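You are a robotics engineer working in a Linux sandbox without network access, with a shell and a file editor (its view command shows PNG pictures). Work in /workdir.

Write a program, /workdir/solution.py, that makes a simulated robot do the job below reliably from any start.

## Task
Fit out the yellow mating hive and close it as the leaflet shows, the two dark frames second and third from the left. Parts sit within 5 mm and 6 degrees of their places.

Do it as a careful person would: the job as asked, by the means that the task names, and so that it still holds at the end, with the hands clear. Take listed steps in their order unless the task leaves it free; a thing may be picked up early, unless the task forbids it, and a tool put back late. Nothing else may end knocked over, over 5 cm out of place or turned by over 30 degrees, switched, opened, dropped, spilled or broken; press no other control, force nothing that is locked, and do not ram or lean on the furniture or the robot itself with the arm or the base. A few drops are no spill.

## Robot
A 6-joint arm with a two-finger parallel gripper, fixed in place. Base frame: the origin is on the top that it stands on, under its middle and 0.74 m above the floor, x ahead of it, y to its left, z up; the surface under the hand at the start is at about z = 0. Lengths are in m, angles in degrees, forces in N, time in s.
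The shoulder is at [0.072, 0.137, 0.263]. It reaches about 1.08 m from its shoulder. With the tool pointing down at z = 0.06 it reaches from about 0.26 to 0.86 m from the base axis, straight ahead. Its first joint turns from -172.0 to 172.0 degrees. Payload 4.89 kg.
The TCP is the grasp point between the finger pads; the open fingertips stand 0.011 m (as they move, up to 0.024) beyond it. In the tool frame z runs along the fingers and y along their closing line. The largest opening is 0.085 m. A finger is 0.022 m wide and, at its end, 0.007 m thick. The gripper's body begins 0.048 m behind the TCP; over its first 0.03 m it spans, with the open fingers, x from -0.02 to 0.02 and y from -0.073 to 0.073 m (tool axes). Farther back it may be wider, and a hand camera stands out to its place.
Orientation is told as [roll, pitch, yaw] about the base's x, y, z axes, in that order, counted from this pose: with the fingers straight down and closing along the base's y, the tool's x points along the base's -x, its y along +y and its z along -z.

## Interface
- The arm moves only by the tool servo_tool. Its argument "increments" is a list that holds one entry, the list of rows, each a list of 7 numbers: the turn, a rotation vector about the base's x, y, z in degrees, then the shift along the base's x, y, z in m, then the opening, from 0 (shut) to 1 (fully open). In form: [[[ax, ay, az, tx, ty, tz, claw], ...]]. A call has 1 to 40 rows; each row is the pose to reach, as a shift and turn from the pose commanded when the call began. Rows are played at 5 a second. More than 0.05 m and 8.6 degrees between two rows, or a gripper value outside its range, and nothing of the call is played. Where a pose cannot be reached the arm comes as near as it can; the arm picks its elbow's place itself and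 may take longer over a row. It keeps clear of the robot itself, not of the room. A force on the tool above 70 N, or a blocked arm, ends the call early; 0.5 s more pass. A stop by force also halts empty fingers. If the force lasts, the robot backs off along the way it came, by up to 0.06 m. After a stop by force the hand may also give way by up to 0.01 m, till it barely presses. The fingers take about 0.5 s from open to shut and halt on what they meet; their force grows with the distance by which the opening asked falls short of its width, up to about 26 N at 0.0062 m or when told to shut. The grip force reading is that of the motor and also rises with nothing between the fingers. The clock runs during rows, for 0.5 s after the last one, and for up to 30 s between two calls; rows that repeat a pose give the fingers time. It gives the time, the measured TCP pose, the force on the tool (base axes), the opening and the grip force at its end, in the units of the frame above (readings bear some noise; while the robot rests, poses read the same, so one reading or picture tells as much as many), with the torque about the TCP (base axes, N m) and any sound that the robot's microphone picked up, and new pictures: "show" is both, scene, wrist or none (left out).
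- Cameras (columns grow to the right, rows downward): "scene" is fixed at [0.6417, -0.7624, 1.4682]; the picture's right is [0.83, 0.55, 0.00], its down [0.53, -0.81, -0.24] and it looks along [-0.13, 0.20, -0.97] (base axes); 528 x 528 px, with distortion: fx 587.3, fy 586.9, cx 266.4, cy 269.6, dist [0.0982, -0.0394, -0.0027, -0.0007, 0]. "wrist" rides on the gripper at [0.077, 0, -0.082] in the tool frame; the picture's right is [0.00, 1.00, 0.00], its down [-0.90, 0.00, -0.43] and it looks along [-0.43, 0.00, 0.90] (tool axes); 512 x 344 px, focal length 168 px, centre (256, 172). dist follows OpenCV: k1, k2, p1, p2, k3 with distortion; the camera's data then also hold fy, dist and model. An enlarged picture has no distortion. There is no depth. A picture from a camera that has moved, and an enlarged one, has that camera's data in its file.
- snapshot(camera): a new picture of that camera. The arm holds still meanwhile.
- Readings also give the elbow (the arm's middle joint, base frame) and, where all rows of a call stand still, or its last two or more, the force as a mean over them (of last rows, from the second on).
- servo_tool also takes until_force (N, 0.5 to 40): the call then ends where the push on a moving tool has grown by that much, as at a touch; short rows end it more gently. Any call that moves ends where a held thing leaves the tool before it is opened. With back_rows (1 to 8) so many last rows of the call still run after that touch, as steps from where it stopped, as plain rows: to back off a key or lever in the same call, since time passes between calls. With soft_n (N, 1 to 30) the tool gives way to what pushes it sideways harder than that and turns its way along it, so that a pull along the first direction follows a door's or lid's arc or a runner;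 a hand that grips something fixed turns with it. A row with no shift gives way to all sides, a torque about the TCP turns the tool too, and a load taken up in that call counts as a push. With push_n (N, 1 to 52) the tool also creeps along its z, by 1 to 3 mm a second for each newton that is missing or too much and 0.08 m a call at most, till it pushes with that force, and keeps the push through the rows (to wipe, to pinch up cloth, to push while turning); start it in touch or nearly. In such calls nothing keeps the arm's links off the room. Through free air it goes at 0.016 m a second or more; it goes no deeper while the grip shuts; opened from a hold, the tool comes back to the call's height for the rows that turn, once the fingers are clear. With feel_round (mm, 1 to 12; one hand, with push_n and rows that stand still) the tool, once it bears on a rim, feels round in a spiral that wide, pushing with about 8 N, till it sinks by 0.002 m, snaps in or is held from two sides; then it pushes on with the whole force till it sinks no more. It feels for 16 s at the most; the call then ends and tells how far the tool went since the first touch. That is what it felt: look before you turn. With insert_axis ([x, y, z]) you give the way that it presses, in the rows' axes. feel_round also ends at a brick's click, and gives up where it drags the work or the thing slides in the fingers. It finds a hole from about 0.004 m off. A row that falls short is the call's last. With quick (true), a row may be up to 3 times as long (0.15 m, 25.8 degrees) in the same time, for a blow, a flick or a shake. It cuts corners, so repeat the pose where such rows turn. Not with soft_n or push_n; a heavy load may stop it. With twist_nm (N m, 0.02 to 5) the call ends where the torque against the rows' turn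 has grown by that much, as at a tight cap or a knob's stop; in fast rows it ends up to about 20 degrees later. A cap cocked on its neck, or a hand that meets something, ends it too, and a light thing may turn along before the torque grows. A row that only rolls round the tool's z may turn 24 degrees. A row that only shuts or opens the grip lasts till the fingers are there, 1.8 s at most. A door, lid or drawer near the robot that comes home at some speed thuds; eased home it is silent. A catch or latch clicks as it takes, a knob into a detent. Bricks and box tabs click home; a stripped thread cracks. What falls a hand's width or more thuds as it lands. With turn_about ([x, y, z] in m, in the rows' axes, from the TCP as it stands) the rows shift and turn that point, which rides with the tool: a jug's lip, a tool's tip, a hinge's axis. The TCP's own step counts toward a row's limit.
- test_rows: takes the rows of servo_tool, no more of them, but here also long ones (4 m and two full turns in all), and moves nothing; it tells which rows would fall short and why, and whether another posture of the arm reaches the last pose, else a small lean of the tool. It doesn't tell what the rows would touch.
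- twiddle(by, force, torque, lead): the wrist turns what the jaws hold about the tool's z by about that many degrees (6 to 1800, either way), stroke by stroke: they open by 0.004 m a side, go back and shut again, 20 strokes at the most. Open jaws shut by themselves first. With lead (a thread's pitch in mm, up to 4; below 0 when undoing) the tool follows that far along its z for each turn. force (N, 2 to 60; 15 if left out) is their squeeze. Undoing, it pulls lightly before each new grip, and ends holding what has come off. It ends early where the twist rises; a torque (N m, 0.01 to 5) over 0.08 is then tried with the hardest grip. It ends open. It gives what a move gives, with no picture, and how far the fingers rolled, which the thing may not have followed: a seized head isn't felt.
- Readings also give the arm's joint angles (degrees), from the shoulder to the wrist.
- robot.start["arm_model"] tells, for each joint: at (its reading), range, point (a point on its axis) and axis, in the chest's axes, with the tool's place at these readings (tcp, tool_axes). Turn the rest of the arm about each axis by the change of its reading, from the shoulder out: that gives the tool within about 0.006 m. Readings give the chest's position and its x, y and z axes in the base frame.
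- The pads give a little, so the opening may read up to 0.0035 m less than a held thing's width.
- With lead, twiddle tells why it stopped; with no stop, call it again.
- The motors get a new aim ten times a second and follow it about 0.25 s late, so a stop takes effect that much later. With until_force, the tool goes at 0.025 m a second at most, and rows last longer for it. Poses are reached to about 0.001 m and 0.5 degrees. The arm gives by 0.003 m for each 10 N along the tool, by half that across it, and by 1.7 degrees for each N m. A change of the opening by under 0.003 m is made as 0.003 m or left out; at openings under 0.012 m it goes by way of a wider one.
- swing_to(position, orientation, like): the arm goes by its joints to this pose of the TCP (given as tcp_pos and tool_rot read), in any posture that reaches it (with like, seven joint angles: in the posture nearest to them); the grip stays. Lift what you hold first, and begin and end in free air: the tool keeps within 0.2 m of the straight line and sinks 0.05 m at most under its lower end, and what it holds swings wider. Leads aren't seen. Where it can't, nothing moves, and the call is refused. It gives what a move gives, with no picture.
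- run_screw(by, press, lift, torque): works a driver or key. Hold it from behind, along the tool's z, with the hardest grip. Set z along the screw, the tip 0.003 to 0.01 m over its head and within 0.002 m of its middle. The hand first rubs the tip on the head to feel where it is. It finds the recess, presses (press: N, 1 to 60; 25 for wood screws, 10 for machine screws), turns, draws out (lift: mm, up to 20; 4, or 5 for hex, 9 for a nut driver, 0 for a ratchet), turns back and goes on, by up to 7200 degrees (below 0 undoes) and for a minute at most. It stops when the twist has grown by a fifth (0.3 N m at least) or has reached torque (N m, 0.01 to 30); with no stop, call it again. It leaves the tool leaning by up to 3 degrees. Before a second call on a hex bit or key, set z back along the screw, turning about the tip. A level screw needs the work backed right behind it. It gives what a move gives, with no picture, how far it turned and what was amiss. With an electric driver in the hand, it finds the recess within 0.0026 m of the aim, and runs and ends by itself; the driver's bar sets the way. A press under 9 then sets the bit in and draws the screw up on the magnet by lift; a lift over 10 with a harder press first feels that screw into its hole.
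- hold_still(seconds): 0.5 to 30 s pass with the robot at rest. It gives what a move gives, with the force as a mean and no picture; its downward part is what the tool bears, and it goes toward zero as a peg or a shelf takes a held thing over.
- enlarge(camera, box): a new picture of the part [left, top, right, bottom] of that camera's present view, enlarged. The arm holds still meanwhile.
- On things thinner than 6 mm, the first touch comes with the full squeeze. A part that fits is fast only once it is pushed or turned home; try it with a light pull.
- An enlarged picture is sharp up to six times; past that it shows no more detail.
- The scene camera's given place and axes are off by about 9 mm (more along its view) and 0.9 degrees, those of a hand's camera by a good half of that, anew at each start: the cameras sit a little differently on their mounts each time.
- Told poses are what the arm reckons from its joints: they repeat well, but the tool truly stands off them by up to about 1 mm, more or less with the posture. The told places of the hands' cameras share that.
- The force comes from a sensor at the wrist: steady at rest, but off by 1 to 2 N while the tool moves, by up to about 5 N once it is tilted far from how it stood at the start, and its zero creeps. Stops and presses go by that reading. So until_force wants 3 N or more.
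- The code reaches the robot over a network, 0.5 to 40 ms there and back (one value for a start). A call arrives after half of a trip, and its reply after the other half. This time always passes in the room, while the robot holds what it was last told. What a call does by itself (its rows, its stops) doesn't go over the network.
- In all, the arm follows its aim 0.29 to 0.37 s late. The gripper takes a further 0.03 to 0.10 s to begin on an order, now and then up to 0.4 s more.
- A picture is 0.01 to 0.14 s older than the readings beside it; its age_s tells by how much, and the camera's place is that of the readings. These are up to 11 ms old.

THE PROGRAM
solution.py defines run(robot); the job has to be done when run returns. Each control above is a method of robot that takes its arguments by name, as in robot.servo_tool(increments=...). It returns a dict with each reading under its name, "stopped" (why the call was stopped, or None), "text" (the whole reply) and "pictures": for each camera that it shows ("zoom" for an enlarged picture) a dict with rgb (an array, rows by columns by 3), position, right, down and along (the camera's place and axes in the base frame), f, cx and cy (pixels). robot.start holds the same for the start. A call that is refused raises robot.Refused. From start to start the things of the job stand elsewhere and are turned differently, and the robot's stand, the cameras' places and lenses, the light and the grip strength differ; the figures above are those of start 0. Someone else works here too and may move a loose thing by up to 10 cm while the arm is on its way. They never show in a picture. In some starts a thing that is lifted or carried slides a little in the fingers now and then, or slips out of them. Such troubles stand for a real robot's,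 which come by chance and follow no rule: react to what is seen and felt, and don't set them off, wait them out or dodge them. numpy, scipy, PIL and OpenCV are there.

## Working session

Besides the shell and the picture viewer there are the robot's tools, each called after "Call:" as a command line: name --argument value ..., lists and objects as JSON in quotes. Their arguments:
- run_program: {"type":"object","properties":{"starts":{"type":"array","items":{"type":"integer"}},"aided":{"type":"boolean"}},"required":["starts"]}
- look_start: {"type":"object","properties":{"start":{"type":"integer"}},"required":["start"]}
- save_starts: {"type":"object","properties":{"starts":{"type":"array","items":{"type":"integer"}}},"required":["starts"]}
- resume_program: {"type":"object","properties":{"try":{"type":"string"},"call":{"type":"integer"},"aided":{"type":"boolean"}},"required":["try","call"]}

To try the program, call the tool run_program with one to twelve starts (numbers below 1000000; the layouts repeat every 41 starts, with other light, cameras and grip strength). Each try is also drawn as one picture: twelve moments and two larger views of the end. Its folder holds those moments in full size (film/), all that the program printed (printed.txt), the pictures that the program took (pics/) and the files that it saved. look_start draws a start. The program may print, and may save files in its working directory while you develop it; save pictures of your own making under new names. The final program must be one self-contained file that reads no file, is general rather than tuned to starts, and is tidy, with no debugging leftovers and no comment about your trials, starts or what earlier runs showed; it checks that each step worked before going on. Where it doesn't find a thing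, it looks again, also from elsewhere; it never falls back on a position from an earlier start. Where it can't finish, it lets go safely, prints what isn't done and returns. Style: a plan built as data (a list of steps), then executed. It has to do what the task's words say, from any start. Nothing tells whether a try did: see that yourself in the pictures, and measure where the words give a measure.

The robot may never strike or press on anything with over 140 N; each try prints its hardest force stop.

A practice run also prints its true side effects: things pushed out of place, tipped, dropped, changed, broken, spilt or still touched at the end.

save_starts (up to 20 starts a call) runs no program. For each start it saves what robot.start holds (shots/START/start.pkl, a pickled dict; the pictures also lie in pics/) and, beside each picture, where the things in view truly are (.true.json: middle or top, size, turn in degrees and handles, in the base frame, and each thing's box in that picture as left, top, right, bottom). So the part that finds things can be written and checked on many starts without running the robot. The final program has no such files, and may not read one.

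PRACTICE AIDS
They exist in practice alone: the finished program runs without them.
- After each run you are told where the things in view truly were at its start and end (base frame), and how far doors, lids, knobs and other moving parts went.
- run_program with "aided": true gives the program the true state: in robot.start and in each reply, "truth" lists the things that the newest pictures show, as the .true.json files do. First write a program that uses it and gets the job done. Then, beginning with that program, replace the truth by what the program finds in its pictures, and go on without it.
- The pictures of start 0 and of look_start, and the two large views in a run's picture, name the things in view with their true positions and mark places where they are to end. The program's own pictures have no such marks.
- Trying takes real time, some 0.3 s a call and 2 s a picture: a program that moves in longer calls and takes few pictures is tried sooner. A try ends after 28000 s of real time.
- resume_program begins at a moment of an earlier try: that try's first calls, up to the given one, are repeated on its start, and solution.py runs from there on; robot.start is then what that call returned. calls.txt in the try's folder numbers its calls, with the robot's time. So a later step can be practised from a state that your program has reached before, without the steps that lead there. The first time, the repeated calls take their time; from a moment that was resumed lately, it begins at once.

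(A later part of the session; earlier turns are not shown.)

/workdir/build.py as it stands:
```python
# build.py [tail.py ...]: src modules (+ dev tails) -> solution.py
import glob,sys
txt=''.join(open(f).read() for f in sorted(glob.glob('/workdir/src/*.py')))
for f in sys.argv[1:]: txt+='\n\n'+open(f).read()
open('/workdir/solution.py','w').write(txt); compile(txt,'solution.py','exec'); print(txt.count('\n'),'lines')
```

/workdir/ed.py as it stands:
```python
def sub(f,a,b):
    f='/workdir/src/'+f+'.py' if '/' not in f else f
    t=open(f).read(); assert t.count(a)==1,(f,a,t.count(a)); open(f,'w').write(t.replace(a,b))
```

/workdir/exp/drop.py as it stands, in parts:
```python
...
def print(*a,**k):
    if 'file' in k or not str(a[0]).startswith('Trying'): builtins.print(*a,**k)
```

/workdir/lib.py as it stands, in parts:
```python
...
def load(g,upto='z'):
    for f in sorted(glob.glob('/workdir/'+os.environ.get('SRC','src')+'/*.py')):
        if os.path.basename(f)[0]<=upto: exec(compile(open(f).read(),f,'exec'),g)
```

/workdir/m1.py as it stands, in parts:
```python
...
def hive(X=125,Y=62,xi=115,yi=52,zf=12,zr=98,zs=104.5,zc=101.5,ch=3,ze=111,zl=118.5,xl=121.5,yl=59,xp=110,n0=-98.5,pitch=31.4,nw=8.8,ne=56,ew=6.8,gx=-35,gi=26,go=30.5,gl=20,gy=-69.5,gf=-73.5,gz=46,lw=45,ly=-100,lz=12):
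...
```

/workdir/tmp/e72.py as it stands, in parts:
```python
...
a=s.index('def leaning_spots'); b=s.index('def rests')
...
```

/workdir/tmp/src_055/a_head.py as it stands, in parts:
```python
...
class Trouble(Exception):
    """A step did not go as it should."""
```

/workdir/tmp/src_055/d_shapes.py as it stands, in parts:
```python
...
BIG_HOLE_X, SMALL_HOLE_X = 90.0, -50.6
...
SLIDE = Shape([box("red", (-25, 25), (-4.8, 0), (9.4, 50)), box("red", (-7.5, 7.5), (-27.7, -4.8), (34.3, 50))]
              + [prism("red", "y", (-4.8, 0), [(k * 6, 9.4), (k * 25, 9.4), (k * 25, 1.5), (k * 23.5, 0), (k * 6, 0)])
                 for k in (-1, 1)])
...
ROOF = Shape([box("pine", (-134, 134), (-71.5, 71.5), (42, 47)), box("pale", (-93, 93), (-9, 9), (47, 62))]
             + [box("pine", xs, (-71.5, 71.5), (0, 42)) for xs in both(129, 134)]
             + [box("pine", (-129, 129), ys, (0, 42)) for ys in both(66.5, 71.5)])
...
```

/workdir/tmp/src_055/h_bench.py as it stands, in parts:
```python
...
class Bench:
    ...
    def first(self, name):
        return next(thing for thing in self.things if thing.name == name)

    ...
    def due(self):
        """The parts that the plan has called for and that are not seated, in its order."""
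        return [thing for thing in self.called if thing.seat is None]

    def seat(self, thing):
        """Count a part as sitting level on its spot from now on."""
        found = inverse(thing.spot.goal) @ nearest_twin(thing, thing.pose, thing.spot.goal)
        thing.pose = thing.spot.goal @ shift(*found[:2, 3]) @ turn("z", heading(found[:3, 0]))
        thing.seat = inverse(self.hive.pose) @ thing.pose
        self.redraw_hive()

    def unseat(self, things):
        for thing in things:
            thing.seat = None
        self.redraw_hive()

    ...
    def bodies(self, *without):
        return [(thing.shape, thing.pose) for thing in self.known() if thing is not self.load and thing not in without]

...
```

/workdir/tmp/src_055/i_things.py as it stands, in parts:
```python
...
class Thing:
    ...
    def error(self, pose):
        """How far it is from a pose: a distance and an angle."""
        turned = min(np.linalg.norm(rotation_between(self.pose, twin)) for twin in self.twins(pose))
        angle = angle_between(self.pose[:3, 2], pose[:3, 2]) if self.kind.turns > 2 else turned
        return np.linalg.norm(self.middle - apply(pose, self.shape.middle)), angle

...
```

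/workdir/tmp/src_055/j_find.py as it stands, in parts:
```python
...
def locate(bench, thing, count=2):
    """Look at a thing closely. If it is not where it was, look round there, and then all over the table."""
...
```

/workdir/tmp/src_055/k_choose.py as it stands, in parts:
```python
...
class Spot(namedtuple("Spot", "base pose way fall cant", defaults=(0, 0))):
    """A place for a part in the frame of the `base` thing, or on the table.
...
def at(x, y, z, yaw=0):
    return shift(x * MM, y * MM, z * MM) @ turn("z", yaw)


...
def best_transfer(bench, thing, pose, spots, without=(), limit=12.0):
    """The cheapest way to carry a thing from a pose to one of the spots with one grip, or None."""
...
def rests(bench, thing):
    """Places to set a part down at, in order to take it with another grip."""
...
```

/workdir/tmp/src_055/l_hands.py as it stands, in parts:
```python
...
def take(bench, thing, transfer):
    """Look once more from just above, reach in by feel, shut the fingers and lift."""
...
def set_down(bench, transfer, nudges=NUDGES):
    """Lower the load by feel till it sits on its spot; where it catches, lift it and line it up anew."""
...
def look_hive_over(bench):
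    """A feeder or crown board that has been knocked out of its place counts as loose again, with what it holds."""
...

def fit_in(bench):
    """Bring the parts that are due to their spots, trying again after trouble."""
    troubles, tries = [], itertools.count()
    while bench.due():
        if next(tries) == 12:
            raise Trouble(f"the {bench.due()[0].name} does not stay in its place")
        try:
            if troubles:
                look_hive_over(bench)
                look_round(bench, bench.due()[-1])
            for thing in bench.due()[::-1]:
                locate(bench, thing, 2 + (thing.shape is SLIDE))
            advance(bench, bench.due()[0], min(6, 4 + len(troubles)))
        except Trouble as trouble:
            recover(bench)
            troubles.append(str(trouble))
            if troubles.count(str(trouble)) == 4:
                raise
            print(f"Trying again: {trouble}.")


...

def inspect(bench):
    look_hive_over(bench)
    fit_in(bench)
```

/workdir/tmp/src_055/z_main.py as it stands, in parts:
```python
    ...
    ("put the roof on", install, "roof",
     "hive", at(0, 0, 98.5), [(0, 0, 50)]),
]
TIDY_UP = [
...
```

```bash
cd /workdir && echo "PYTHONPATH=$PYTHONPATH" && cp tmp/roofm.py roofm.py && OMP_NUM_THREADS=1 python roofm.py
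```

```text
020_start1 2 [-2.4 -1.9 -2.4 -1.9 -2.2 -1.8 -2.2 -1.8]
020_start3 2 [-1.8 -1.6 -1.8 -1.6 -1.7 -1.7 -1.7 -1.6]
021_start10 2 [-1.  -1.5 -1.1 -1.4 -1.3 -1.2 -1.4 -1.1]
021_start11 2 [-1.2 -1.3 -1.2 -1.3 -1.4 -1.  -1.4 -1. ]
021_start4 2 [-1.7 -1.1 -1.7 -1.  -1.3 -1.1 -1.3 -1.1]
021_start6 2 [8.7 1.7 8.7 1.8 8.7 1.7 8.7 1.7]
021_start7 2 [-1.5 -1.9 -1.5 -1.9 -1.6 -1.8 -1.6 -1.8]
021_start9 2 [-1.9 -1.9 -1.9 -1.8 -1.7 -1.6 -1.7 -1.6]
023_start17 2 [-1.5 -1.2 -1.5 -1.2 -1.5 -1.3 -1.5 -1.3]
023_start18 2 [-1.1 -2.1 -1.1 -2.1 -1.3 -2.1 -1.3 -2.1]
023_start20 2 [-1.8 -1.5 -1.8 -1.5 -2.1 -1.8 -2.1 -1.7]
023_start21 2 [-1.  -1.2 -1.  -1.1 -1.2 -1.6 -1.2 -1.6]
023_start22 2 [4.4 0.8 4.4 0.8 4.6 0.8 4.6 0.9]
028_start0 2 [-1.9 -1.4 -1.9 -1.3 -1.8 -1.8 -1.8 -1.7]
028_start23 2 [-2.3 -1.7 -2.3 -1.7 -2.1 -1.7 -2.1 -1.7]
028_start25 2 [-2.1 -2.1 -2.1 -2.  -2.  -1.9 -2.1 -1.9]
028_start5 2 [-0.3 -0.3 -0.3 -0.3 -0.3 -0.7 -0.3 -0.6]
028_start8 2 [-1.8 -1.8 -1.8 -1.8 -1.7 -1.9 -1.8 -1.9]
031_start24 2 [-1.5 -1.2 -1.5 -1.2 -1.4 -1.2 -1.4 -1.2]
031_start54 2 [-1.2 -1.4 -1.3 -1.3 -1.1 -1.2 -1.1 -1.2]
031_start55 2 [5.  1.3 5.  1.3 5.  1.1 5.  1.2]
031_start56 2 [-0.6 -1.3 -0.6 -1.2 -0.9 -1.4 -0.9 -1.3]
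035_start1 2 [-1.8 -2.  -1.8 -1.9 -1.7 -1.6 -1.7 -1.6]
035_start2 2 [-1.8 -1.9 -1.8 -1.8 -1.4 -1.7 -1.5 -1.7]
035_start26 2 [-1.5 -1.8 -1.5 -1.8 -1.5 -1.9 -1.6 -1.9]
035_start3 2 [-0.8 -0.5 -0.8 -0.5 -0.8 -0.9 -0.9 -0.8]
035_start53 2 [1.8 9.9 1.8 9.9 1.8 9.9 1.8 9.9]
035_start57 2 [-2.5 -1.6 -2.5 -1.5 -2.5 -1.6 -2.5 -1.5]
035_start60 2 [9.  2.5 9.  2.6 8.8 2.4 8.9 2.4]
035_start61 2 [-3.  -2.3 -3.1 -2.3 -2.6 -2.4 -2.6 -2.4]
036_start92 2 [-1.5 -2.  -1.6 -1.9 -1.5 -1.7 -1.5 -1.6]
037_start86 2 [-0.8 -1.7 -0.8 -1.6 -0.9 -1.4 -0.9 -1.4]
037_start88 2 [9.2 3.1 9.2 3.1 9.2 2.9 9.2 2.9]
037_start89 2 [-1.8 -1.7 -1.8 -1.7 -1.7 -1.6 -1.7 -1.6]
037_start91 2 [-2.2 -0.9 -2.2 -0.9 -2.1 -1.1 -2.1 -1.1]
037_start93 2 [-2.2 -2.1 -2.3 -2.  -2.3 -2.1 -2.4 -2. ]
037_start99 2 [-0.9 -1.1 -1.  -1.1 -0.9 -1.3 -1.  -1.3]
038_start100 2 [-1.8 -1.4 -1.8 -1.4 -1.8 -1.5 -1.8 -1.5]
038_start103 2 [-1.7 -1.1 -1.7 -1.1 -1.6 -1.2 -1.6 -1.2]
038_start104 2 [4.8 1.2 4.7 1.2 4.6 1.1 4.6 1.1]
038_start87 2 [-1.  -0.9 -1.  -0.9 -1.1 -1.  -1.1 -0.9]
038_start90 2 [-1.2 -1.8 -1.3 -1.7 -1.4 -1.9 -1.4 -1.9]
038_start93 2 [-2.2 -1.7 -2.2 -1.7 -2.1 -1.6 -2.1 -1.6]
039_start123 2 [-0.7 -1.6 -0.7 -1.6 -0.9 -1.7 -0.9 -1.7]
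039_start136 2 [-1.2 -1.3 -1.2 -1.2 -0.9 -0.9 -0.9 -0.9]
039_start137 2 [4.  0.5 4.  0.5 4.2 0.3 4.2 0.3]
039_start138 2 [-0.9 -1.  -0.9 -1.  -0.9 -1.1 -1.  -1.1]
039_start147 2 [-1.1 -1.7 -1.1 -1.7 -1.2 -1.7 -1.2 -1.7]
054_start94 2 [10.1  2.8 10.1  2.8 10.1  2.8 10.1  2.8]
[-0.086 -0.749 -0.102 -0.712 -0.069 -0.769 -0.086 -0.743] [3.31  2.022 3.313 2.014 3.286 1.994 3.299 1.99 ] [10.1  9.9 10.1  9.9 10.1  9.9 10.1  9.9]
tilt [2.424 2.422 2.424 2.436] [8.1 8.1 8.1 8.1]
```

```bash
cd /workdir && ls *.py && grep -l "resume" *.py exp/*.py && cat exp/drop3.py && cat res.py 2>/dev/null; grep -n "STEP" runs/054_start94/log.txt | tail -8; grep -n STEP runs/039_start147/log.txt | tail -8
```

```text
build.py
dev.py
dv.py
ed.py
inner.py
inner2.py
lib.py
m1.py
m10.py
m2.py
m3.py
m4.py
m5.py
m6.py
m7.py
m8.py
m9.py
mfit.py
mock.py
mock2.py
mock2_lib.py
mock3.py
mont.py
plainv.py
postures.py
resume.py
roofm.py
solution.py
t1.py
t10.py
t11.py
t12.py
t13.py
t14.py
t15.py
t16.py
t17.py
t18.py
t19.py
t2.py
t20.py
t21.py
t22.py
t23.py
t24.py
t25.py
t26.py
t27.py
t28.py
t29.py
t3.py
t30.py
t31.py
t32.py
t33.py
t34.py
t35.py
t36.py
t37.py
t38.py
t39.py
t4.py
t40.py
t41.py
t42.py
t43.py
t44.py
t45.py
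t46.py
t47.py
t48.py
t49.py
t5.py
t50.py
t51.py
t52.py
t53.py
t54.py
t55.py
t56.py
t57.py
t58.py
t59.py
t6.py
t60.py
t61.py
t62.py
t63.py
t64.py
t65.py
t66.py
t67.py
t68.py
t69.py
t7.py
t70.py
t71.py
t8.py
t80.py
t81.py
t82.py
t9.py
unused.py
v1.py
v2.py
v3.py
v4.py
v5.py
v6.py
v7.py
vw.py
vw2.py
resume.py
exp/log.py
_install1=install
def install(b,name,*a):
    _install1(b,name,*a)
    if b.due(): raise Trouble('dev stop after failure')
437: 275   718  1411 STEP 14 hang a pale frame fifth from the left
467: 293   764  1500 STEP 15 lay the crown board on, its big hole over the feeder
497: 311   808  1578 STEP 16 put the cork in the big hole
531: 332   864  1672 STEP 17 hang the queen cage in the small hole
560: 349   907  1749 STEP 18 put the roof on
590: 367   952  1838 STEP 19 put down what is still held
593: 368   954  1839 STEP 20 put the leaflet back
594: 368   954  1839 STEP 21 take the hand clear
460: 277   746  1437 STEP 13 hang a pale frame fifth from the left
490: 295   792  1510 STEP 14 lay the crown board on, its big hole over the feeder
535: 323   847  1608 STEP 15 put the cork in the big hole
564: 340   886  1674 STEP 16 hang the queen cage in the small hole
593: 357   926  1727 STEP 17 put the roof on
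655: 395  1015  1858 STEP 18 put down what is still held
657: 395  1015  1858 STEP 19 put the leaflet back
658: 395  1015  1858 STEP 20 take the hand clear
```

```bash
cd /workdir && cat resume.py && cat > tmp/e85.py <<'E'
from ed import sub
sub('l_hands','''def fit_in(bench):
''','''def uncover(bench, roof):
    """Take the roof off the hive and set it down where it first lay, or at another free place."""
    spots = [Spot(None, roof.home, [(0, 0, 25)], 2)] + rests(bench, roof)
    transfer = next(filter(None, (best_transfer(bench, roof, roof.pose, [spot]) for spot in spots)), None)
    if transfer is None:
        raise Trouble("no way was found to take the roof off")
    take(bench, roof, transfer)
    set_down(bench, transfer)


def fit_in(bench):
''')
sub('l_hands','''                locate(bench, thing, 2 + (thing.shape is SLIDE))
''','''                locate(bench, thing, 2 + (thing.shape is SLIDE))
                if thing.shape is ROOF and len(bench.due()) > 1 and thing.error(thing.spot.goal)[0] < 0.08:
                    uncover(bench, thing)
''')
sub('l_hands','''def inspect(bench):
    look_hive_over(bench)
    fit_in(bench)
''','''def inspect(bench):
    look_hive_over(bench)
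    fit_in(bench)


def check_roof(bench):
    """A cork or cage that has left its hole holds one end of the roof up; then all three are put in place anew."""
    roof = bench.first("roof")
    for last in (False, False, True):
        views = locate(bench, roof, 3)
        pose = fit(ROOF, roof.pose, views, (3, 3, 3, 1.5, 1.5, 3), 0.004, bench.bodies(roof)).pose
        if abs(pose[2, 0]) < 0.01:
            return
        if last:
            raise Trouble("the roof does not lie flat")
        print("Trying again: the roof does not lie flat.")
        bench.unseat([roof, bench.first("cork"), bench.first("queen cage")])
        fit_in(bench)
''')
sub('z_main','''     "hive", at(0, 0, 98.5), [(0, 0, 50)]),
''','''     "hive", at(0, 0, 98.5), [(0, 0, 65)]),
    ("see that the roof lies flat", check_roof),
''')
E
python tmp/e85.py && cat > exp/corkout.py <<'E'
_inst=install
def install(b,name,base,*a):
    if name=='cork':
        _inst(b,name,base,at(BIG_HOLE_X-3,-24,8),*a[1:]); c=b.first('cork'); c.spot=Spot(b.first(base),*a); c.pose=c.spot.goal; b.seat(c)
    else: _inst(b,name,base,*a)
E
cat > exp/flat.py <<'E'
_fit2=fit
def fit(shape,pose,views,leeway,*a,**k):
    m=_fit2(shape,pose,views,leeway,*a,**k)
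    if shape is ROOF and tuple(leeway)==(3,3,3,1.5,1.5,3): print('flat?',round(m.pose[2,0]*250,2),round(m.pose[2,3]*1000,1),round(m.quality,2))
    return m
E
```

```text
# resume.py RUN STEP [STOP]: build solution.py that goes on from that step of that run
import sys,pickle,os
run,step=sys.argv[1],int(sys.argv[2])
S=[s for s in pickle.load(open(f'runs/{run}/log.pkl','rb'))[1] if s['step']==step][0]
open('tmp/res.py','w').write('_D.resume=%r\n_D.stop=%s\n'%(pickle.dumps(S,2),sys.argv[3] if len(sys.argv)>3 else None))
os.system('python build.py exp/log.py tmp/res.py'); print('call',S['n'])
```

```bash
cd /workdir && python resume.py 054_start94 16 && python build.py exp/log.py tmp/res.py exp/corkout.py exp/flat.py && python unused.py; awk 'length>120' src/*.py
```

```text
2179 lines
call 311
2193 lines
unused local search score
unused local _pic dt
unused local _tr b
unused local _tr t
unused local run n
undefined []
```

Call:
resume_program --try "054_start94" --call 311 --aided true

```text
start 94: the program ran to its end; ended at 1346 s after 191 calls; force stops 0; side effects: none; picture: runs/067_start94/film.png
truly, at the start (base frame, m): mating hive body middle [0.605, -0.009, 0.059], turned -58.0 degrees; pale wax frame middle [0.257, -0.281, 0.06], turned 45.0 degrees; dark comb frame middle [0.384, -0.153, 0.06], turned 45.0 degrees; dark comb frame middle [0.289, -0.249, 0.06], turned 45.0 degrees; pale wax frame middle [0.352, -0.185, 0.06], turned 45.0 degrees; pale wax frame middle [0.416, -0.121, 0.06], turned 45.0 degrees; bee candy block middle [0.756, 0.116, 0.053], turned 163.0 degrees; bee candy block middle [0.787, 0.246, 0.053], turned -19.0 degrees; entrance slide middle [0.827, 0.168, 0.014], turned 30.0 degrees; hive feeder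 middle [0.688, 0.177, 0.056], turned 40.0 degrees; queen excluder middle [0.32, -0.217, 0.057], turned 45.0 degrees; crown board middle [0.89, 0.109, 0.019], turned 40.0 degrees; queen cage middle [0.836, 0.268, 0.037], turned -99.0 degrees; feed hole cork middle [0.846, 0.341, 0.019], turned -4.0 degrees; hive roof middle [0.443, -0.377, 0.038], turned 51.0 degrees; frame board middle [0.4, -0.265, 0.049], turned 45.0 degrees
truly, at the end (base frame, m): mating hive body middle [0.606, -0.01, 0.059], turned -58.0 degrees; pale wax frame middle [0.637, -0.022, 0.068], turned 123.0 degrees; dark comb frame middle [0.587, 0.057, 0.068], turned 122.0 degrees; dark comb frame middle [0.603, 0.03, 0.068], turned 122.0 degrees; pale wax frame middle [0.62, 0.004, 0.068], turned 122.0 degrees; pale wax frame middle [0.571, 0.082, 0.068], turned 122.0 degrees; bee candy block middle [0.648, -0.09, 0.063], turned 122.0 degrees; bee candy block middle [0.691, -0.063, 0.063], turned -58.0 degrees; entrance slide middle [0.537, -0.011, 0.038], turned -58.0 degrees; hive feeder middle [0.669, -0.076, 0.062], turned -58.0 degrees; queen excluder middle [0.652, -0.047, 0.065], turned 122.0 degrees; crown board middle [0.89, 0.109, 0.019], turned 40.0 degrees; queen cage middle [0.836, 0.268, 0.037], turned -99.0 degrees; feed hole cork middle [0.56, 0.22, 0.011], turned 165.0 degrees; hive roof middle [0.443, -0.377, 0.038], turned 51.0 degrees
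Trying again: the hive is not where it was.
Trying again: the hive is not where it was.
Trying again: the hive is not where it was.
Stopped: the hive is not where it was. Not done: put the cork in the big hole; hang the queen cage in the small hole; put the roof on; see that the roof lies flat.
calls 502 pics 69 robot s 1346 real s 2143
```

```bash
cd /workdir && ls runs | tail -4 && head -40 runs/067_start94/log.txt | cut -c1-200 && git status 2>/dev/null | head -3; diff -r src tmp/src_055 | head -70
```

```text
064_start9641
065_start9641
066_start9641
067_start94
 311     0  1148 STEP 16 put the cork in the big hole
 311     0  1148  > locate cork
 312   751  1160    servo 13 [217 302 -57]  z 168.4 F [0.2 -0.8 -0.1] w 20.0 g 0  heard: thud
 313   751  1161  MOVED pale frame [17 -26 0] yaw 122.0 123.0 tilt 0 since 0
 313   751  1161   pic 0 zoom 4.4 eye [776 224 231]
 314   756  1169    servo 20 [-41 141 -9]  z 159.2 F [-0.4 -1.9 -0.3] w 20.0 g 0 
 315   756  1169   pic 1 zoom 4.7 eye [846 411 265]
 315   756  1170  recognise cork [0, 1] True q [0.97 0.97] [845 342 19] err[-1.2 1.0 0.2] dyaw 0.0 tilt 0.0/0.0 0s
 315   756  1170  transfer cork to crown board final cost 0.1 lean 0,0 width 32.0 open 56.0 rise 30 drop 0 grip [-0.0 0.0 32.7] 1s
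 315   756  1170  > take cork
 316   761  1177    servo 20 [30 -69 -16]  z 143.7 F [-0.4 -0.6 -0.1] w 56.0 g 0 
 317   763  1179    servo 6 [5 -10 -37]  z 106.5 F [0.0 -1.1 0.1] w 56.0 g 0 
 318   763  1180   pic 2 zoom 2.5 eye [784 390 188]
 318   763  1180  recognise cork [2] True q [1.05] [846 342 19] err[-0.2 1.1 0.3] dyaw 0.0 tilt 0.0/0.0 0s
 319   767  1187    servo 17 [1 1 -65] {'until_force': 4.0} z 41.0 F [0.2 -0.9 0.0] w 56.0 g 0 
 320   769  1190    servo 3 [0 0 0]  z 41.2 F [-0.1 -0.7 0.2] w 31.1 g 23 
 321   771  1196    servo 8 [0 0 30] {'until_force': 12} z 71.2 F [-0.2 -0.7 -0.6] w 31.1 g 23 
 321   771  1196  > set_down 
 321   771  1196  > line_up 
 322   777  1207    servo 26 [-199 -427 101]  z 171.9 F [0.7 -0.8 -0.1] w 31.1 g 23 
 323   777  1207   pic 3 zoom 4.7 eye [663 -9 253]
 324   777  1207   pic 4 zoom 1.2 eye [663 -9 253]
 324   777  1208  load cork [3, 4] q [0.47 0.45] moved [-0.6 -0.2 -0.3] [0.0 -0.0 -0.0] err[0.2 0.7 1.0] dyaw 0.0 tilt 0.0/0.0
 324   777  1220  recognise hive [3, 4] False q [0.19 0.20 0.19 0.07] [605 -9 61] err[-0.7 1.3 1.8] dyaw -0.2 tilt 0.1/0.0 13s
 324   777  1220  TROUBLE the hive is not where it was
 324   777  1220  > recover 
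 324   777  1221  > set_down 
 324   777  1221  > line_up 
 325   796  1250    servo 23 [199 427 -31]  z 141.2 F [-0.3 -1.2 0.2] w 31.1 g 23 
 326   796  1251   pic 5 zoom 3.3 eye [786 392 222]
 326   796  1251  load cork [5] q [0.53 0.49] moved [-0.1 0.6 0.4] [-0.0 -0.0 -0.0] err[0.0 0.5 -0.1] dyaw 0.0 tilt 0.2/0.0
 327   804  1266    servo 40 [-0 -0 -91] {'until_force': 4.0} z 50.5 F [0.1 -1.1 0.2] w 31.1 g 23 
 328   806  1267    servo 2 [0 0 -2] {'until_force': 4.0} z 48.3 F [0.2 -1.0 0.3] w 31.1 g 23 
 329   808  1272    servo 10 [-0 -0 -10] {'until_force': 4.0} z 41.3 F [-0.1 -0.8 0.9] w 31.1 g 22 STOP stopped in row 10: the force on the tool changed by as much as was asked; the commanded pose now
 329   808  1272  > let_go 
 330   810  1274    servo 3 [0 0 0]  z 41.3 F [-0.2 -0.8 0.3] w 36.4 g 0 
 331   813  1277    servo 14 [-0 -0 65] {'until_force': 8} z 106.3 F [0.3 -0.6 -0.2] w 36.4 g 0 
 331   813  1277  > look_hive_over 
 331   813  1277  > locate hive
 332   816  1281    servo 13 [-155 -278 184]  z 290.9 F [0.4 -0.8 -0.9] w 36.4 g 0 
diff -r src/l_hands.py tmp/src_055/l_hands.py
221,230d220
< def uncover(bench, roof):
<     """Take the roof off the hive and set it down where it first lay, or at another free place."""
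<     spots = [Spot(None, roof.home, [(0, 0, 25)], 2)] + rests(bench, roof)
<     transfer = next(filter(None, (best_transfer(bench, roof, roof.pose, [spot]) for spot in spots)), None)
<     if transfer is None:
<         raise Trouble("no way was found to take the roof off")
<     take(bench, roof, transfer)
<     set_down(bench, transfer)
< 
< 
243,244d232
<                 if thing.shape is ROOF and len(bench.due()) > 1 and thing.error(thing.spot.goal)[0] < 0.08:
<                     uncover(bench, thing)
267,281d254
< 
< 
< def check_roof(bench):
<     """A cork or cage that has left its hole holds one end of the roof up; then all three are put in place anew."""
<     roof = bench.first("roof")
<     for last in (False, False, True):
<         views = locate(bench, roof, 3)
<         pose = fit(ROOF, roof.pose, views, (3, 3, 3, 1.5, 1.5, 3), 0.004, bench.bodies(roof)).pose
<         if abs(pose[2, 0]) < 0.01:
<             return
<         if last:
<             raise Trouble("the roof does not lie flat")
<         print("Trying again: the roof does not lie flat.")
<         bench.unseat([roof, bench.first("cork"), bench.first("queen cage")])
<         fit_in(bench)
diff -r src/z_main.py tmp/src_055/z_main.py
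38,39c38
<      "hive", at(0, 0, 98.5), [(0, 0, 65)]),
<     ("see that the roof lies flat", check_roof),
---
>      "hive", at(0, 0, 98.5), [(0, 0, 50)]),
```

```bash
cd /workdir && cat > exp/corkout.py <<'E'
_inst=install
def install(b,name,base,*a):
    if name=='cork':
        off=(-3,-24) if b.hive.pose[1,3]<-0.1 else (-20,14)
        print('staged',off)
        _inst(b,name,base,at(BIG_HOLE_X+off[0],off[1],8),*a[1:]); c=b.first('cork'); c.spot=Spot(b.first(base),*a); c.pose=c.spot.goal; b.seat(c)
    else: _inst(b,name,base,*a)
E
python build.py exp/log.py exp/corkout.py exp/flat.py
```

```text
2191 lines
```

Call:
run_program --starts '[0,6,22]' --aided true

```text
start 0: the program ran to its end; ended at 1153 s after 456 calls; force stops 0; side effects: none; picture: runs/068_start0/film.png
truly, at the start (base frame, m): mating hive body middle [0.46, -0.33, 0.059], turned 0.0 degrees; pale wax frame middle [0.035, -0.322, 0.06], turned -5.0 degrees; dark comb frame middle [0.215, -0.337, 0.06], turned -5.0 degrees; dark comb frame middle [0.08, -0.326, 0.06], turned -5.0 degrees; pale wax frame middle [0.17, -0.334, 0.06], turned -5.0 degrees; pale wax frame middle [0.26, -0.341, 0.06], turned -5.0 degrees; bee candy block middle [0.842, -0.551, 0.053], turned 50.0 degrees; bee candy block middle [0.85, -0.267, 0.053], turned 89.0 degrees; entrance slide middle [0.859, -0.48, 0.014], turned 33.0 degrees; hive feeder middle [0.665, -0.348, 0.056], turned -157.0 degrees; queen excluder middle [0.125, -0.33, 0.057], turned -5.0 degrees; crown board middle [0.643, -0.524, 0.019], turned -161.0 degrees; queen cage middle [0.745, -0.295, 0.037], turned 34.0 degrees; feed hole cork middle [0.915, -0.357, 0.019], turned 179.0 degrees; hive roof middle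 [0.132, -0.506, 0.039], turned -5.0 degrees; mating hive leaflet middle [0.421, 0.024, 0.133], turned -12.0 degrees
truly, at the end (base frame, m): mating hive body middle [0.469, -0.33, 0.059], turned 0.0 degrees; entrance slide middle [0.434, -0.39, 0.038], turned 0.0 degrees; hive roof middle [0.469, -0.31, 0.131], turned 0.0 degrees
Trying again: the arm was stopped on its way (stopped in row 34: the held thing left the tool; the commanded pose is now the measured one).
staged (-3, -24)
flat? 4.23 100.7 0.71
Trying again: the roof does not lie flat.
flat? -0.26 98.5 0.74
ALL DONE
calls 456 pics 161 robot s 1152 real s 1726

start 6: the program ran to its end; ended at 1074 s after 433 calls; force stops 0; side effects: none; picture: runs/068_start6/film.png
truly, at the start (base frame, m): mating hive body middle [0.57, 0.033, 0.059], turned 42.0 degrees; pale wax frame middle [0.248, -0.29, 0.06], turned 48.0 degrees; dark comb frame middle [0.369, -0.156, 0.06], turned 48.0 degrees; dark comb frame middle [0.279, -0.256, 0.06], turned 48.0 degrees; pale wax frame middle [0.339, -0.19, 0.06], turned 48.0 degrees; pale wax frame middle [0.399, -0.123, 0.06], turned 48.0 degrees; bee candy block middle [0.786, 0.166, 0.053], turned 76.0 degrees; bee candy block middle [0.849, 0.284, 0.053], turned -16.0 degrees; entrance slide middle [0.875, 0.239, 0.025], turned -102.0 degrees; hive feeder middle [0.707, 0.163, 0.056], turned 45.0 degrees; queen excluder middle [0.309, -0.223, 0.057], turned 48.0 degrees; crown board middle [0.824, 0.028, 0.019], turned 52.0 degrees; queen cage middle [0.759, 0.103, 0.037], turned -31.0 degrees; feed hole cork middle [0.731, 0.313, 0.011], turned -104.0 degrees; hive roof middle [0.43, -0.382, 0.038], turned 43.0 degrees;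 mating hive leaflet middle [0.344, 0.315, 0.133], turned 39.0 degrees
truly, at the end (base frame, m): mating hive body middle [0.573, 0.035, 0.059], turned 42.0 degrees; entrance slide middle [0.586, -0.033, 0.038], turned 42.0 degrees; hive roof middle [0.561, 0.049, 0.131], turned 42.0 degrees
staged (-20, 14)
flat? 4.52 100.8 0.74
Trying again: the roof does not lie flat.
flat? 0.49 98.3 0.76
ALL DONE
calls 433 pics 151 robot s 1074 real s 1501

start 22: the program ran to its end; ended at 1412 s after 550 calls; force stops 0; side effects: none; picture: runs/068_start22/film.png
truly, at the start (base frame, m): mating hive body middle [0.605, -0.125, 0.059], turned -11.0 degrees; pale wax frame middle [0.221, -0.329, 0.06], turned 44.0 degrees; dark comb frame middle [0.35, -0.204, 0.06], turned 44.0 degrees; dark comb frame middle [0.253, -0.298, 0.06], turned 44.0 degrees; pale wax frame middle [0.318, -0.235, 0.06], turned 44.0 degrees; pale wax frame middle [0.382, -0.173, 0.06], turned 44.0 degrees; bee candy block middle [0.731, 0.287, 0.053], turned 49.0 degrees; bee candy block middle [0.748, 0.186, 0.053], turned 133.0 degrees; entrance slide middle [0.836, 0.194, 0.032], turned 42.0 degrees; hive feeder middle [0.673, 0.144, 0.056], turned 42.0 degrees; queen excluder middle [0.286, -0.267, 0.057], turned 44.0 degrees; crown board middle [0.877, 0.083, 0.019], turned 42.0 degrees; queen cage middle [0.752, 0.11, 0.037], turned -55.0 degrees; feed hole cork middle [0.801, 0.38, 0.013], turned 102.0 degrees; hive roof middle [0.382, -0.444, 0.038], turned 37.0 degrees; blue t-shirt middle [0.553, 0.587, 0.037], its own corners (two of the hem, then the upper outer ends) [[0.595, 0.607, 0.005], [0.559, 0.565, 0.005], [0.496, 0.504, 0.005], [0.548,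 0.656, 0.005]], the middle of its top edge [0.53, 0.567, 0.061], 19% lying open
truly, at the end (base frame, m): mating hive body middle [0.606, -0.126, 0.059], turned -11.0 degrees; hive roof middle [0.61, -0.109, 0.131], turned -11.0 degrees
Trying again: the arm was stopped on its way (stopped in row 9: the held thing left the tool; the commanded pose is now the measured one).
staged (-3, -24)
Trying again: the queen cage would not go into its place.
flat? 4.56 100.8 0.74
Trying again: the roof does not lie flat.
flat? 0.28 98.4 0.7
ALL DONE
calls 550 pics 193 robot s 1412 real s 2084
```

```bash
cd /workdir && python - <<'E'
import pickle
for s in (0,6,22):
    L=pickle.load(open(f'runs/068_start{s}/log.pkl','rb'))[0]
    T=L[-1]['truth']
    print(s,{k:(T[k][0]['centre'],T[k][0]['yaw'],T[k][0]['tilt'],T[k][0]['n']) for k in ('cork','queen cage','crown board','roof')})
E
for s in 0 6 22; do echo == $s; awk '/STEP 19/,0' runs/068_start$s/log.txt | grep -v -e "servo" -e " pic " -e "> " | cut -c1-170 | head -40; done; python build.py; python unused.py; awk 'length>120' solution.py
```

```text
0 {'cork': ([0.558, -0.311, 0.124], 93.0, 0, 455), 'queen cage': ([0.418, -0.309, 0.106], -28.0, 0, 455), 'crown board': ([0.469, -0.311, 0.124], 0.0, 0, 455), 'roof': ([0.469, -0.31, 0.131], 0.0, 0, 455)}
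6 {'cork': ([0.627, 0.108, 0.124], -149.0, 0, 432), 'queen cage': ([0.523, 0.015, 0.106], -78.0, 0, 432), 'crown board': ([0.56, 0.049, 0.124], 42.0, 0, 432), 'roof': ([0.561, 0.049, 0.131], 42.0, 0, 432)}
22 {'cork': ([0.698, -0.126, 0.124], 89.0, 0, 549), 'queen cage': ([0.56, -0.099, 0.106], -89.0, 0, 549), 'crown board': ([0.61, -0.108, 0.124], -11.0, 0, 549), 'roof': ([0.61, -0.109, 0.131], -11.0, 0, 549)}
== 0
 375   966  1339 STEP 19 see that the roof lies flat
 382   979  1364  recognise roof [130, 131, 132] True q [1.17 1.18] [470 -309 131] err[1.2 1.1 -1.6] dyaw -0.3 tilt 0.6/1.0 0s
 386   988  1379  recognise roof [133, 134] True q [1.23 1.17] [471 -309 131] err[1.6 1.1 -1.7] dyaw -0.2 tilt 0.0/1.0 0s
 388   992  1387  recognise roof [135] True q [1.15] [471 -309 131] err[1.6 0.5 -1.6] dyaw -0.4 tilt 0.1/1.0 0s
 393  1008  1427  load roof [136] q [0.58 0.57] moved [-0.1 -0.2 0.9] [-0.0 -0.1 0.0] err[1.5 -0.1 -1.7] dyaw 0.2 tilt 0.1/0.0
 401  1025  1460  recognise queen cage [137, 138] True q [1.25] [420 -309 104] err[1.2 -0.2 -1.7] dyaw 0.0 tilt 0.2/0.0 0s
 405  1032  1480  recognise cork [139, 140] True q [0.03 0.92 0.91 0.91] [559 -334 130] err[1.5 0.1 -1.1] dyaw 0.0 tilt 0.2/0.0 7s
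 409  1045  1508  recognise cork [141, 142] True q [0.77 0.80 0.79 0.76] [558 -334 129] err[1.4 0.2 -1.6] dyaw 0.0 tilt 0.3/0.0 7s
 409  1045  1510  transfer cork to crown board final cost 0.7 lean 0,0 width 32.0 open 56.0 rise 30 drop 0 grip [-0.0 0.0 32.7] 2s
 411  1058  1533  recognise cork [143] True q [0.85] [558 -334 129] err[1.0 -0.3 -1.5] dyaw 0.0 tilt 0.3/0.0 0s
 417  1069  1558  load cork [144, 145] q [0.46 0.44] moved [-0.1 -0.2 -0.1] [0.0 -0.0 -0.0] err[0.5 -0.7 -2.0] dyaw 0.0 tilt 0.6/1.0
 417  1069  1560  recognise hive [144, 145] True q [1.31] [469 -330 59] err[-0.2 0.1 0.4] dyaw -0.4 tilt 0.3/0.0 2s
 422  1080  1588  sits_well cork True q [0.86] off [1.7] 0.0 err[0.3 0.7 0.3] dyaw 0.0 tilt 0.3/0.0
 426  1088  1602  recognise roof [147, 148] True q [1.14] [132 -504 37] err[1.4 0.7 -1.8] dyaw 0.1 tilt 0.1/0.0 0s
 430  1096  1616  recognise queen cage [149, 150] True q [0.96 1.01] [419 -309 106] err[1.0 -0.3 0.1] dyaw 0.0 tilt 0.0/0.0 0s
 431  1096  1617  sits_well queen cage True q [1.22] off [1.4] 0.0 err[0.5 -0.2 -1.7] dyaw 0.0 tilt 0.3/0.0
 435  1103  1631  recognise roof [152, 153] True q [1.16] [133 -505 37] err[1.5 0.5 -1.5] dyaw 0.1 tilt 0.1/0.0 0s
 435  1103  1631  transfer roof to hive final cost 1.0 lean 12,12 width 18.0 open 42.0 rise 30 drop 0 grip [-2.8 0.0 75.4] 0s
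 437  1107  1637  recognise roof [154] True q [1.14] [132 -505 37] err[1.3 -0.2 -1.7] dyaw 0.1 tilt 0.1/0.0 0s
 443  1120  1663  load roof [155, 156] q [0.52 0.51] moved [-0.1 -0.7 -0.5] [0.1 -0.1 -0.1] err[0.2 -0.4 -1.7] dyaw 0.1 tilt 0.4/0.0
 443  1120  1665  recognise hive [155, 156] True q [0.94] [470 -328 59] err[0.7 1.6 0.4] dyaw -0.5 tilt 0.3/0.0 1s
 449  1138  1712  sits_well roof True q [1.14] off [0.8] 0.2 err[-0.1 0.4 -1.4] dyaw -0.3 tilt 0.2/0.0
 455  1150  1724  recognise roof [158, 159, 160] True q [1.23] [469 -309 130] err[0.4 1.0 -1.3] dyaw -0.4 tilt 0.2/0.0 0s
 455  1150  1724 STEP 20 put down what is still held
 455  1150  1724 STEP 21 put the leaflet back
 455  1150  1724 STEP 22 take the hand clear
== 6
 340   872  1156 STEP 19 see that the roof lies flat
 347   886  1170  recognise roof [116, 117, 118] True q [1.18 1.20] [561 51 132] err[1.0 1.3 -1.2] dyaw 0.3 tilt 0.5/1.0 1s
 351   893  1179  recognise roof [119, 120] True q [1.20 1.05] [562 53 132] err[2.4 2.6 -1.5] dyaw 0.4 tilt 0.0/1.0 0s
 353   898  1183  recognise roof [121] True q [1.21] [561 52 132] err[1.1 2.0 -1.3] dyaw 0.4 tilt 0.1/1.0 0s
 358   914  1206  load roof [122] q [0.60 0.58] moved [-0.1 0.9 0.5] [-0.0 -0.1 -0.0] err[0.5 2.0 -1.5] dyaw -0.0 tilt 0.3/1.0
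 366   932  1227  recognise queen cage [123, 124] True q [1.12] [523 16 105] err[0.2 1.1 -1.4] dyaw 0.0 tilt 0.3/0.0 0s
 370   938  1242  recognise cork [125, 126] True q [0.03 0.83 0.83 0.83] [604 108 130] err[-0.1 -0.0 -1.0] dyaw 0.0 tilt 0.0/0.0 7s
 374   952  1255  recognise cork [127, 128] True q [0.82] [604 108 131] err[0.2 0.2 -0.1] dyaw 0.0 tilt 0.1/0.0 0s
 374   952  1261  transfer cork to crown board final cost 1.6 lean 11,11 width 32.0 open 56.0 rise 30 drop 0 grip [0.7 -2.8 34.4] 6s
 376   960  1269  recognise cork [129] True q [0.91] [604 108 131] err[0.1 0.4 -0.1] dyaw 0.0 tilt 0.1/0.0 0s
 382   970  1282  load cork [130, 131] q [0.43 0.40] moved [-0.1 1.1 0.5] [-0.0 -0.0 0.0] err[0.8 1.2 -0.7] dyaw 0.0 tilt 0.1/0.0
 382   970  1284  recognise hive [130, 131] True q [1.48] [572 36 60] err[-1.3 0.7 0.8] dyaw -0.5 tilt 0.1/0.0 2s
 388   979  1300  load cork [132, 133] q [0.45 0.41] moved [-0.2 0.2 0.1] [-0.0 -0.0 0.0] err[1.0 1.8 -1.0] dyaw 0.0 tilt 0.1/0.0
 388   979  1302  recognise hive [132, 133] True q [1.48] [572 36 60] err[-1.1 0.8 0.9] dyaw -0.4 tilt 0.1/0.0 2s
 394   988  1327  load cork [134, 135] q [0.48 0.45] moved [-0.1 -0.1 0.2] [0.0 -0.0 -0.0] err[0.3 1.5 -0.9] dyaw 0.0 tilt 0.3/0.0
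 394   988  1329  recognise hive [134, 135] True q [1.53] [572 36 60] err[-1.5 0.6 0.9] dyaw -0.5 tilt 0.2/0.0 2s
 399  1000  1355  sits_well cork True q [0.89] off [0.5] 0.0 err[-0.8 0.8 0.9] dyaw 0.0 tilt 0.2/0.0
 403  1008  1369  recognise roof [137, 138] True q [1.26 0.90] [429 -384 36] err[0.1 1.1 -1.6] dyaw -0.1 tilt 3.3/3.0 0s
 407  1016  1383  recognise queen cage [139, 140] True q [1.29 1.30] [523 16 105] err[-0.1 1.0 -1.4] dyaw 0.0 tilt 0.0/0.0 0s
 408  1016  1384  sits_well queen cage True q [1.21] off [1.7] 0.0 err[-0.1 1.4 -0.6] dyaw 0.0 tilt 0.2/0.0
 412  1024  1396  recognise roof [142, 143] True q [1.21 0.87] [429 -384 36] err[0.0 1.0 -1.5] dyaw -0.1 tilt 3.4/3.0 0s
 412  1024  1396  transfer roof to hive final cost 1.1 lean 13,12 width 18.0 open 42.0 rise 30 drop 0 grip [-2.8 0.0 75.4] 0s
 414  1027  1402  recognise roof [144] True q [1.21 1.21] [428 -384 37] err[-0.6 0.9 -1.4] dyaw -0.1 tilt 3.4/3.0 0s
 420  1040  1433  load roof [145, 146] q [0.57 0.56] moved [0.0 1.0 -0.1] [0.1 0.1 0.1] err[-1.0 -0.1 -1.2] dyaw 0.3 tilt 0.2/0.0
 420  1040  1434  recognise hive [145, 146] True q [1.02] [572 36 60] err[-0.7 1.2 0.7] dyaw -0.5 tilt 0.1/0.0 1s
 426  1059  1476  sits_well roof True q [1.23] off [0.8] 0.2 err[-0.4 1.2 -1.0] dyaw -0.3 tilt 0.1/0.0
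 432  1071  1497  recognise roof [148, 149, 150] True q [1.25] [561 50 130] err[0.3 0.9 -1.3] dyaw -0.3 tilt 0.1/0.0 0s
 432  1071  1497 STEP 20 put down what is still held
 432  1071  1497 STEP 21 put the leaflet back
 432  1071  1497 STEP 22 take the hand clear
== 22
 444  1164  1788 STEP 19 see that the roof lies flat
 450  1175  1800  recognise roof [156, 157, 158] True q [1.16 1.20] [612 -109 132] err[0.9 -0.5 -1.4] dyaw 0.4 tilt 0.6/1.0 0s
 454  1182  1808  recognise roof [159, 160] True q [1.19 1.07] [612 -108 131] err[1.4 -0.4 -1.8] dyaw 0.5 tilt 0.0/1.0 0s
 456  1185  1812  recognise roof [161] True q [1.25] [612 -108 132] err[1.4 -0.3 -1.5] dyaw 0.3 tilt 0.1/1.0 0s
 461  1202  1836  load roof [162] q [0.58 0.49] moved [0.6 0.8 0.9] [-0.1 0.0 0.1] err[-0.4 -0.6 -1.7] dyaw 0.3 tilt 0.2/1.0
 469  1220  1855  recognise queen cage [163, 164] True q [1.08] [561 -99 105] err[1.4 0.2 -1.1] dyaw 0.0 tilt 0.2/0.0 0s
 473  1226  1869  recognise cork [165, 166] True q [0.01 0.84 0.83 0.83] [691 -147 130] err[0.5 -0.1 -1.0] dyaw 0.0 tilt 0.0/0.0 7s
 477  1240  1881  recognise cork [167, 168] True q [0.90] [692 -147 130] err[0.6 -0.2 -1.0] dyaw 0.0 tilt 0.1/0.0 0s
 477  1240  1883  transfer cork to crown board final cost 0.7 lean 0,0 width 32.0 open 46.0 rise 30 drop 0 grip [-0.0 0.0 32.7] 3s
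 480  1248  1890  recognise cork [169] True q [0.92] [691 -147 130] err[0.1 -0.1 -0.9] dyaw 0.0 tilt 0.1/0.0 0s
 486  1258  1903  load cork [170, 171] q [0.50 0.46] moved [0.0 -0.2 0.3] [0.0 -0.0 0.0] err[0.3 -0.4 -0.7] dyaw 0.0 tilt 0.2/0.0
 486  1258  1904  recognise hive [170, 171] True q [1.07] [606 -127 60] err[0.2 -0.5 0.9] dyaw 0.2 tilt 0.2/0.0 2s
 491  1270  1918  sits_well cork True q [0.85] off [0.6] 0.0 err[0.5 -0.5 0.6] dyaw 0.0 tilt 0.2/0.0
 495  1278  1926  recognise roof [173, 174] True q [1.24 1.01] [383 -445 36] err[0.1 -0.6 -1.8] dyaw 0.4 tilt 3.3/3.0 0s
 499  1287  1934  recognise queen cage [175, 176] True q [1.28 1.36] [561 -99 104] err[1.1 0.2 -1.6] dyaw 0.0 tilt 0.0/0.0 0s
 500  1287  1935  sits_well queen cage True q [1.13] off [1.6] 0.0 err[0.6 0.9 -0.6] dyaw 0.0 tilt 0.2/0.0
 504  1295  1943  recognise roof [178, 179] True q [1.18 0.90] [383 -444 36] err[0.2 -0.3 -2.0] dyaw 0.3 tilt 3.2/3.0 0s
 504  1295  1943  transfer roof to hive final cost 1.1 lean 10,12 width 18.0 open 42.0 rise 30 drop 0 grip [-2.8 0.0 75.4] 0s
 506  1298  1946  recognise roof [180] True q [1.22 1.22] [383 -444 36] err[-0.2 -0.0 -1.7] dyaw 0.4 tilt 3.2/3.0 0s
 512  1314  1966  load roof [181, 182] q [0.63 0.63] moved [0.1 0.6 0.6] [0.0 0.0 -0.1] err[-0.2 0.7 -1.0] dyaw 0.4 tilt 0.4/1.0
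 512  1314  1968  recognise hive [181, 182] True q [1.53] [607 -126 60] err[0.6 0.1 0.9] dyaw 0.3 tilt 0.2/0.0 1s
 519  1333  1996  load roof [183, 184] q [0.65 0.70] moved [-1.4 -0.2 5.2] [0.0 -0.2 -0.0] err[0.0 0.4 -0.1] dyaw 0.3 tilt 0.4/0.0
 519  1333  1997  recognise hive [183, 184] True q [1.62] [607 -126 60] err[0.7 -0.2 1.0] dyaw 0.3 tilt 0.2/0.0 1s
 525  1351  2021  sits_well roof True q [1.28] off [1.3] 0.1 err[0.9 0.1 -0.8] dyaw 0.4 tilt 0.1/0.0
 531  1362  2032  recognise roof [186, 187, 188] True q [1.16] [611 -109 130] err[1.2 -0.4 -1.3] dyaw 0.4 tilt 0.1/0.0 0s
 531  1362  2032 STEP 20 put down what is still held
 531  1362  2032 STEP 21 put the leaflet back
 535  1371  2041  recognise leaflet [189, 190] True q [0.90 0.50] [273 333 133] err[1.0 0.2 0.0] dyaw 0.7 tilt 0.2/0.0 0s
 546  1400  2070  MOVED leaflet [21 -73 0] yaw 40.0 52.0 tilt 0 since 535
 549  1407  2076  MOVED leaflet [5 -1 0] yaw 52.0 53.0 tilt 0 since 546
 549  1407  2079  recognise leaflet [191, 192] True q [0.74 0.81 0.81 0.81] [298 259 132] err[-0.3 0.2 -0.5] dyaw 0.1 tilt 0.3/0.0 3s
 549  1407  2079 STEP 22 take the hand clear
2075 lines
unused local search score
undefined []
```

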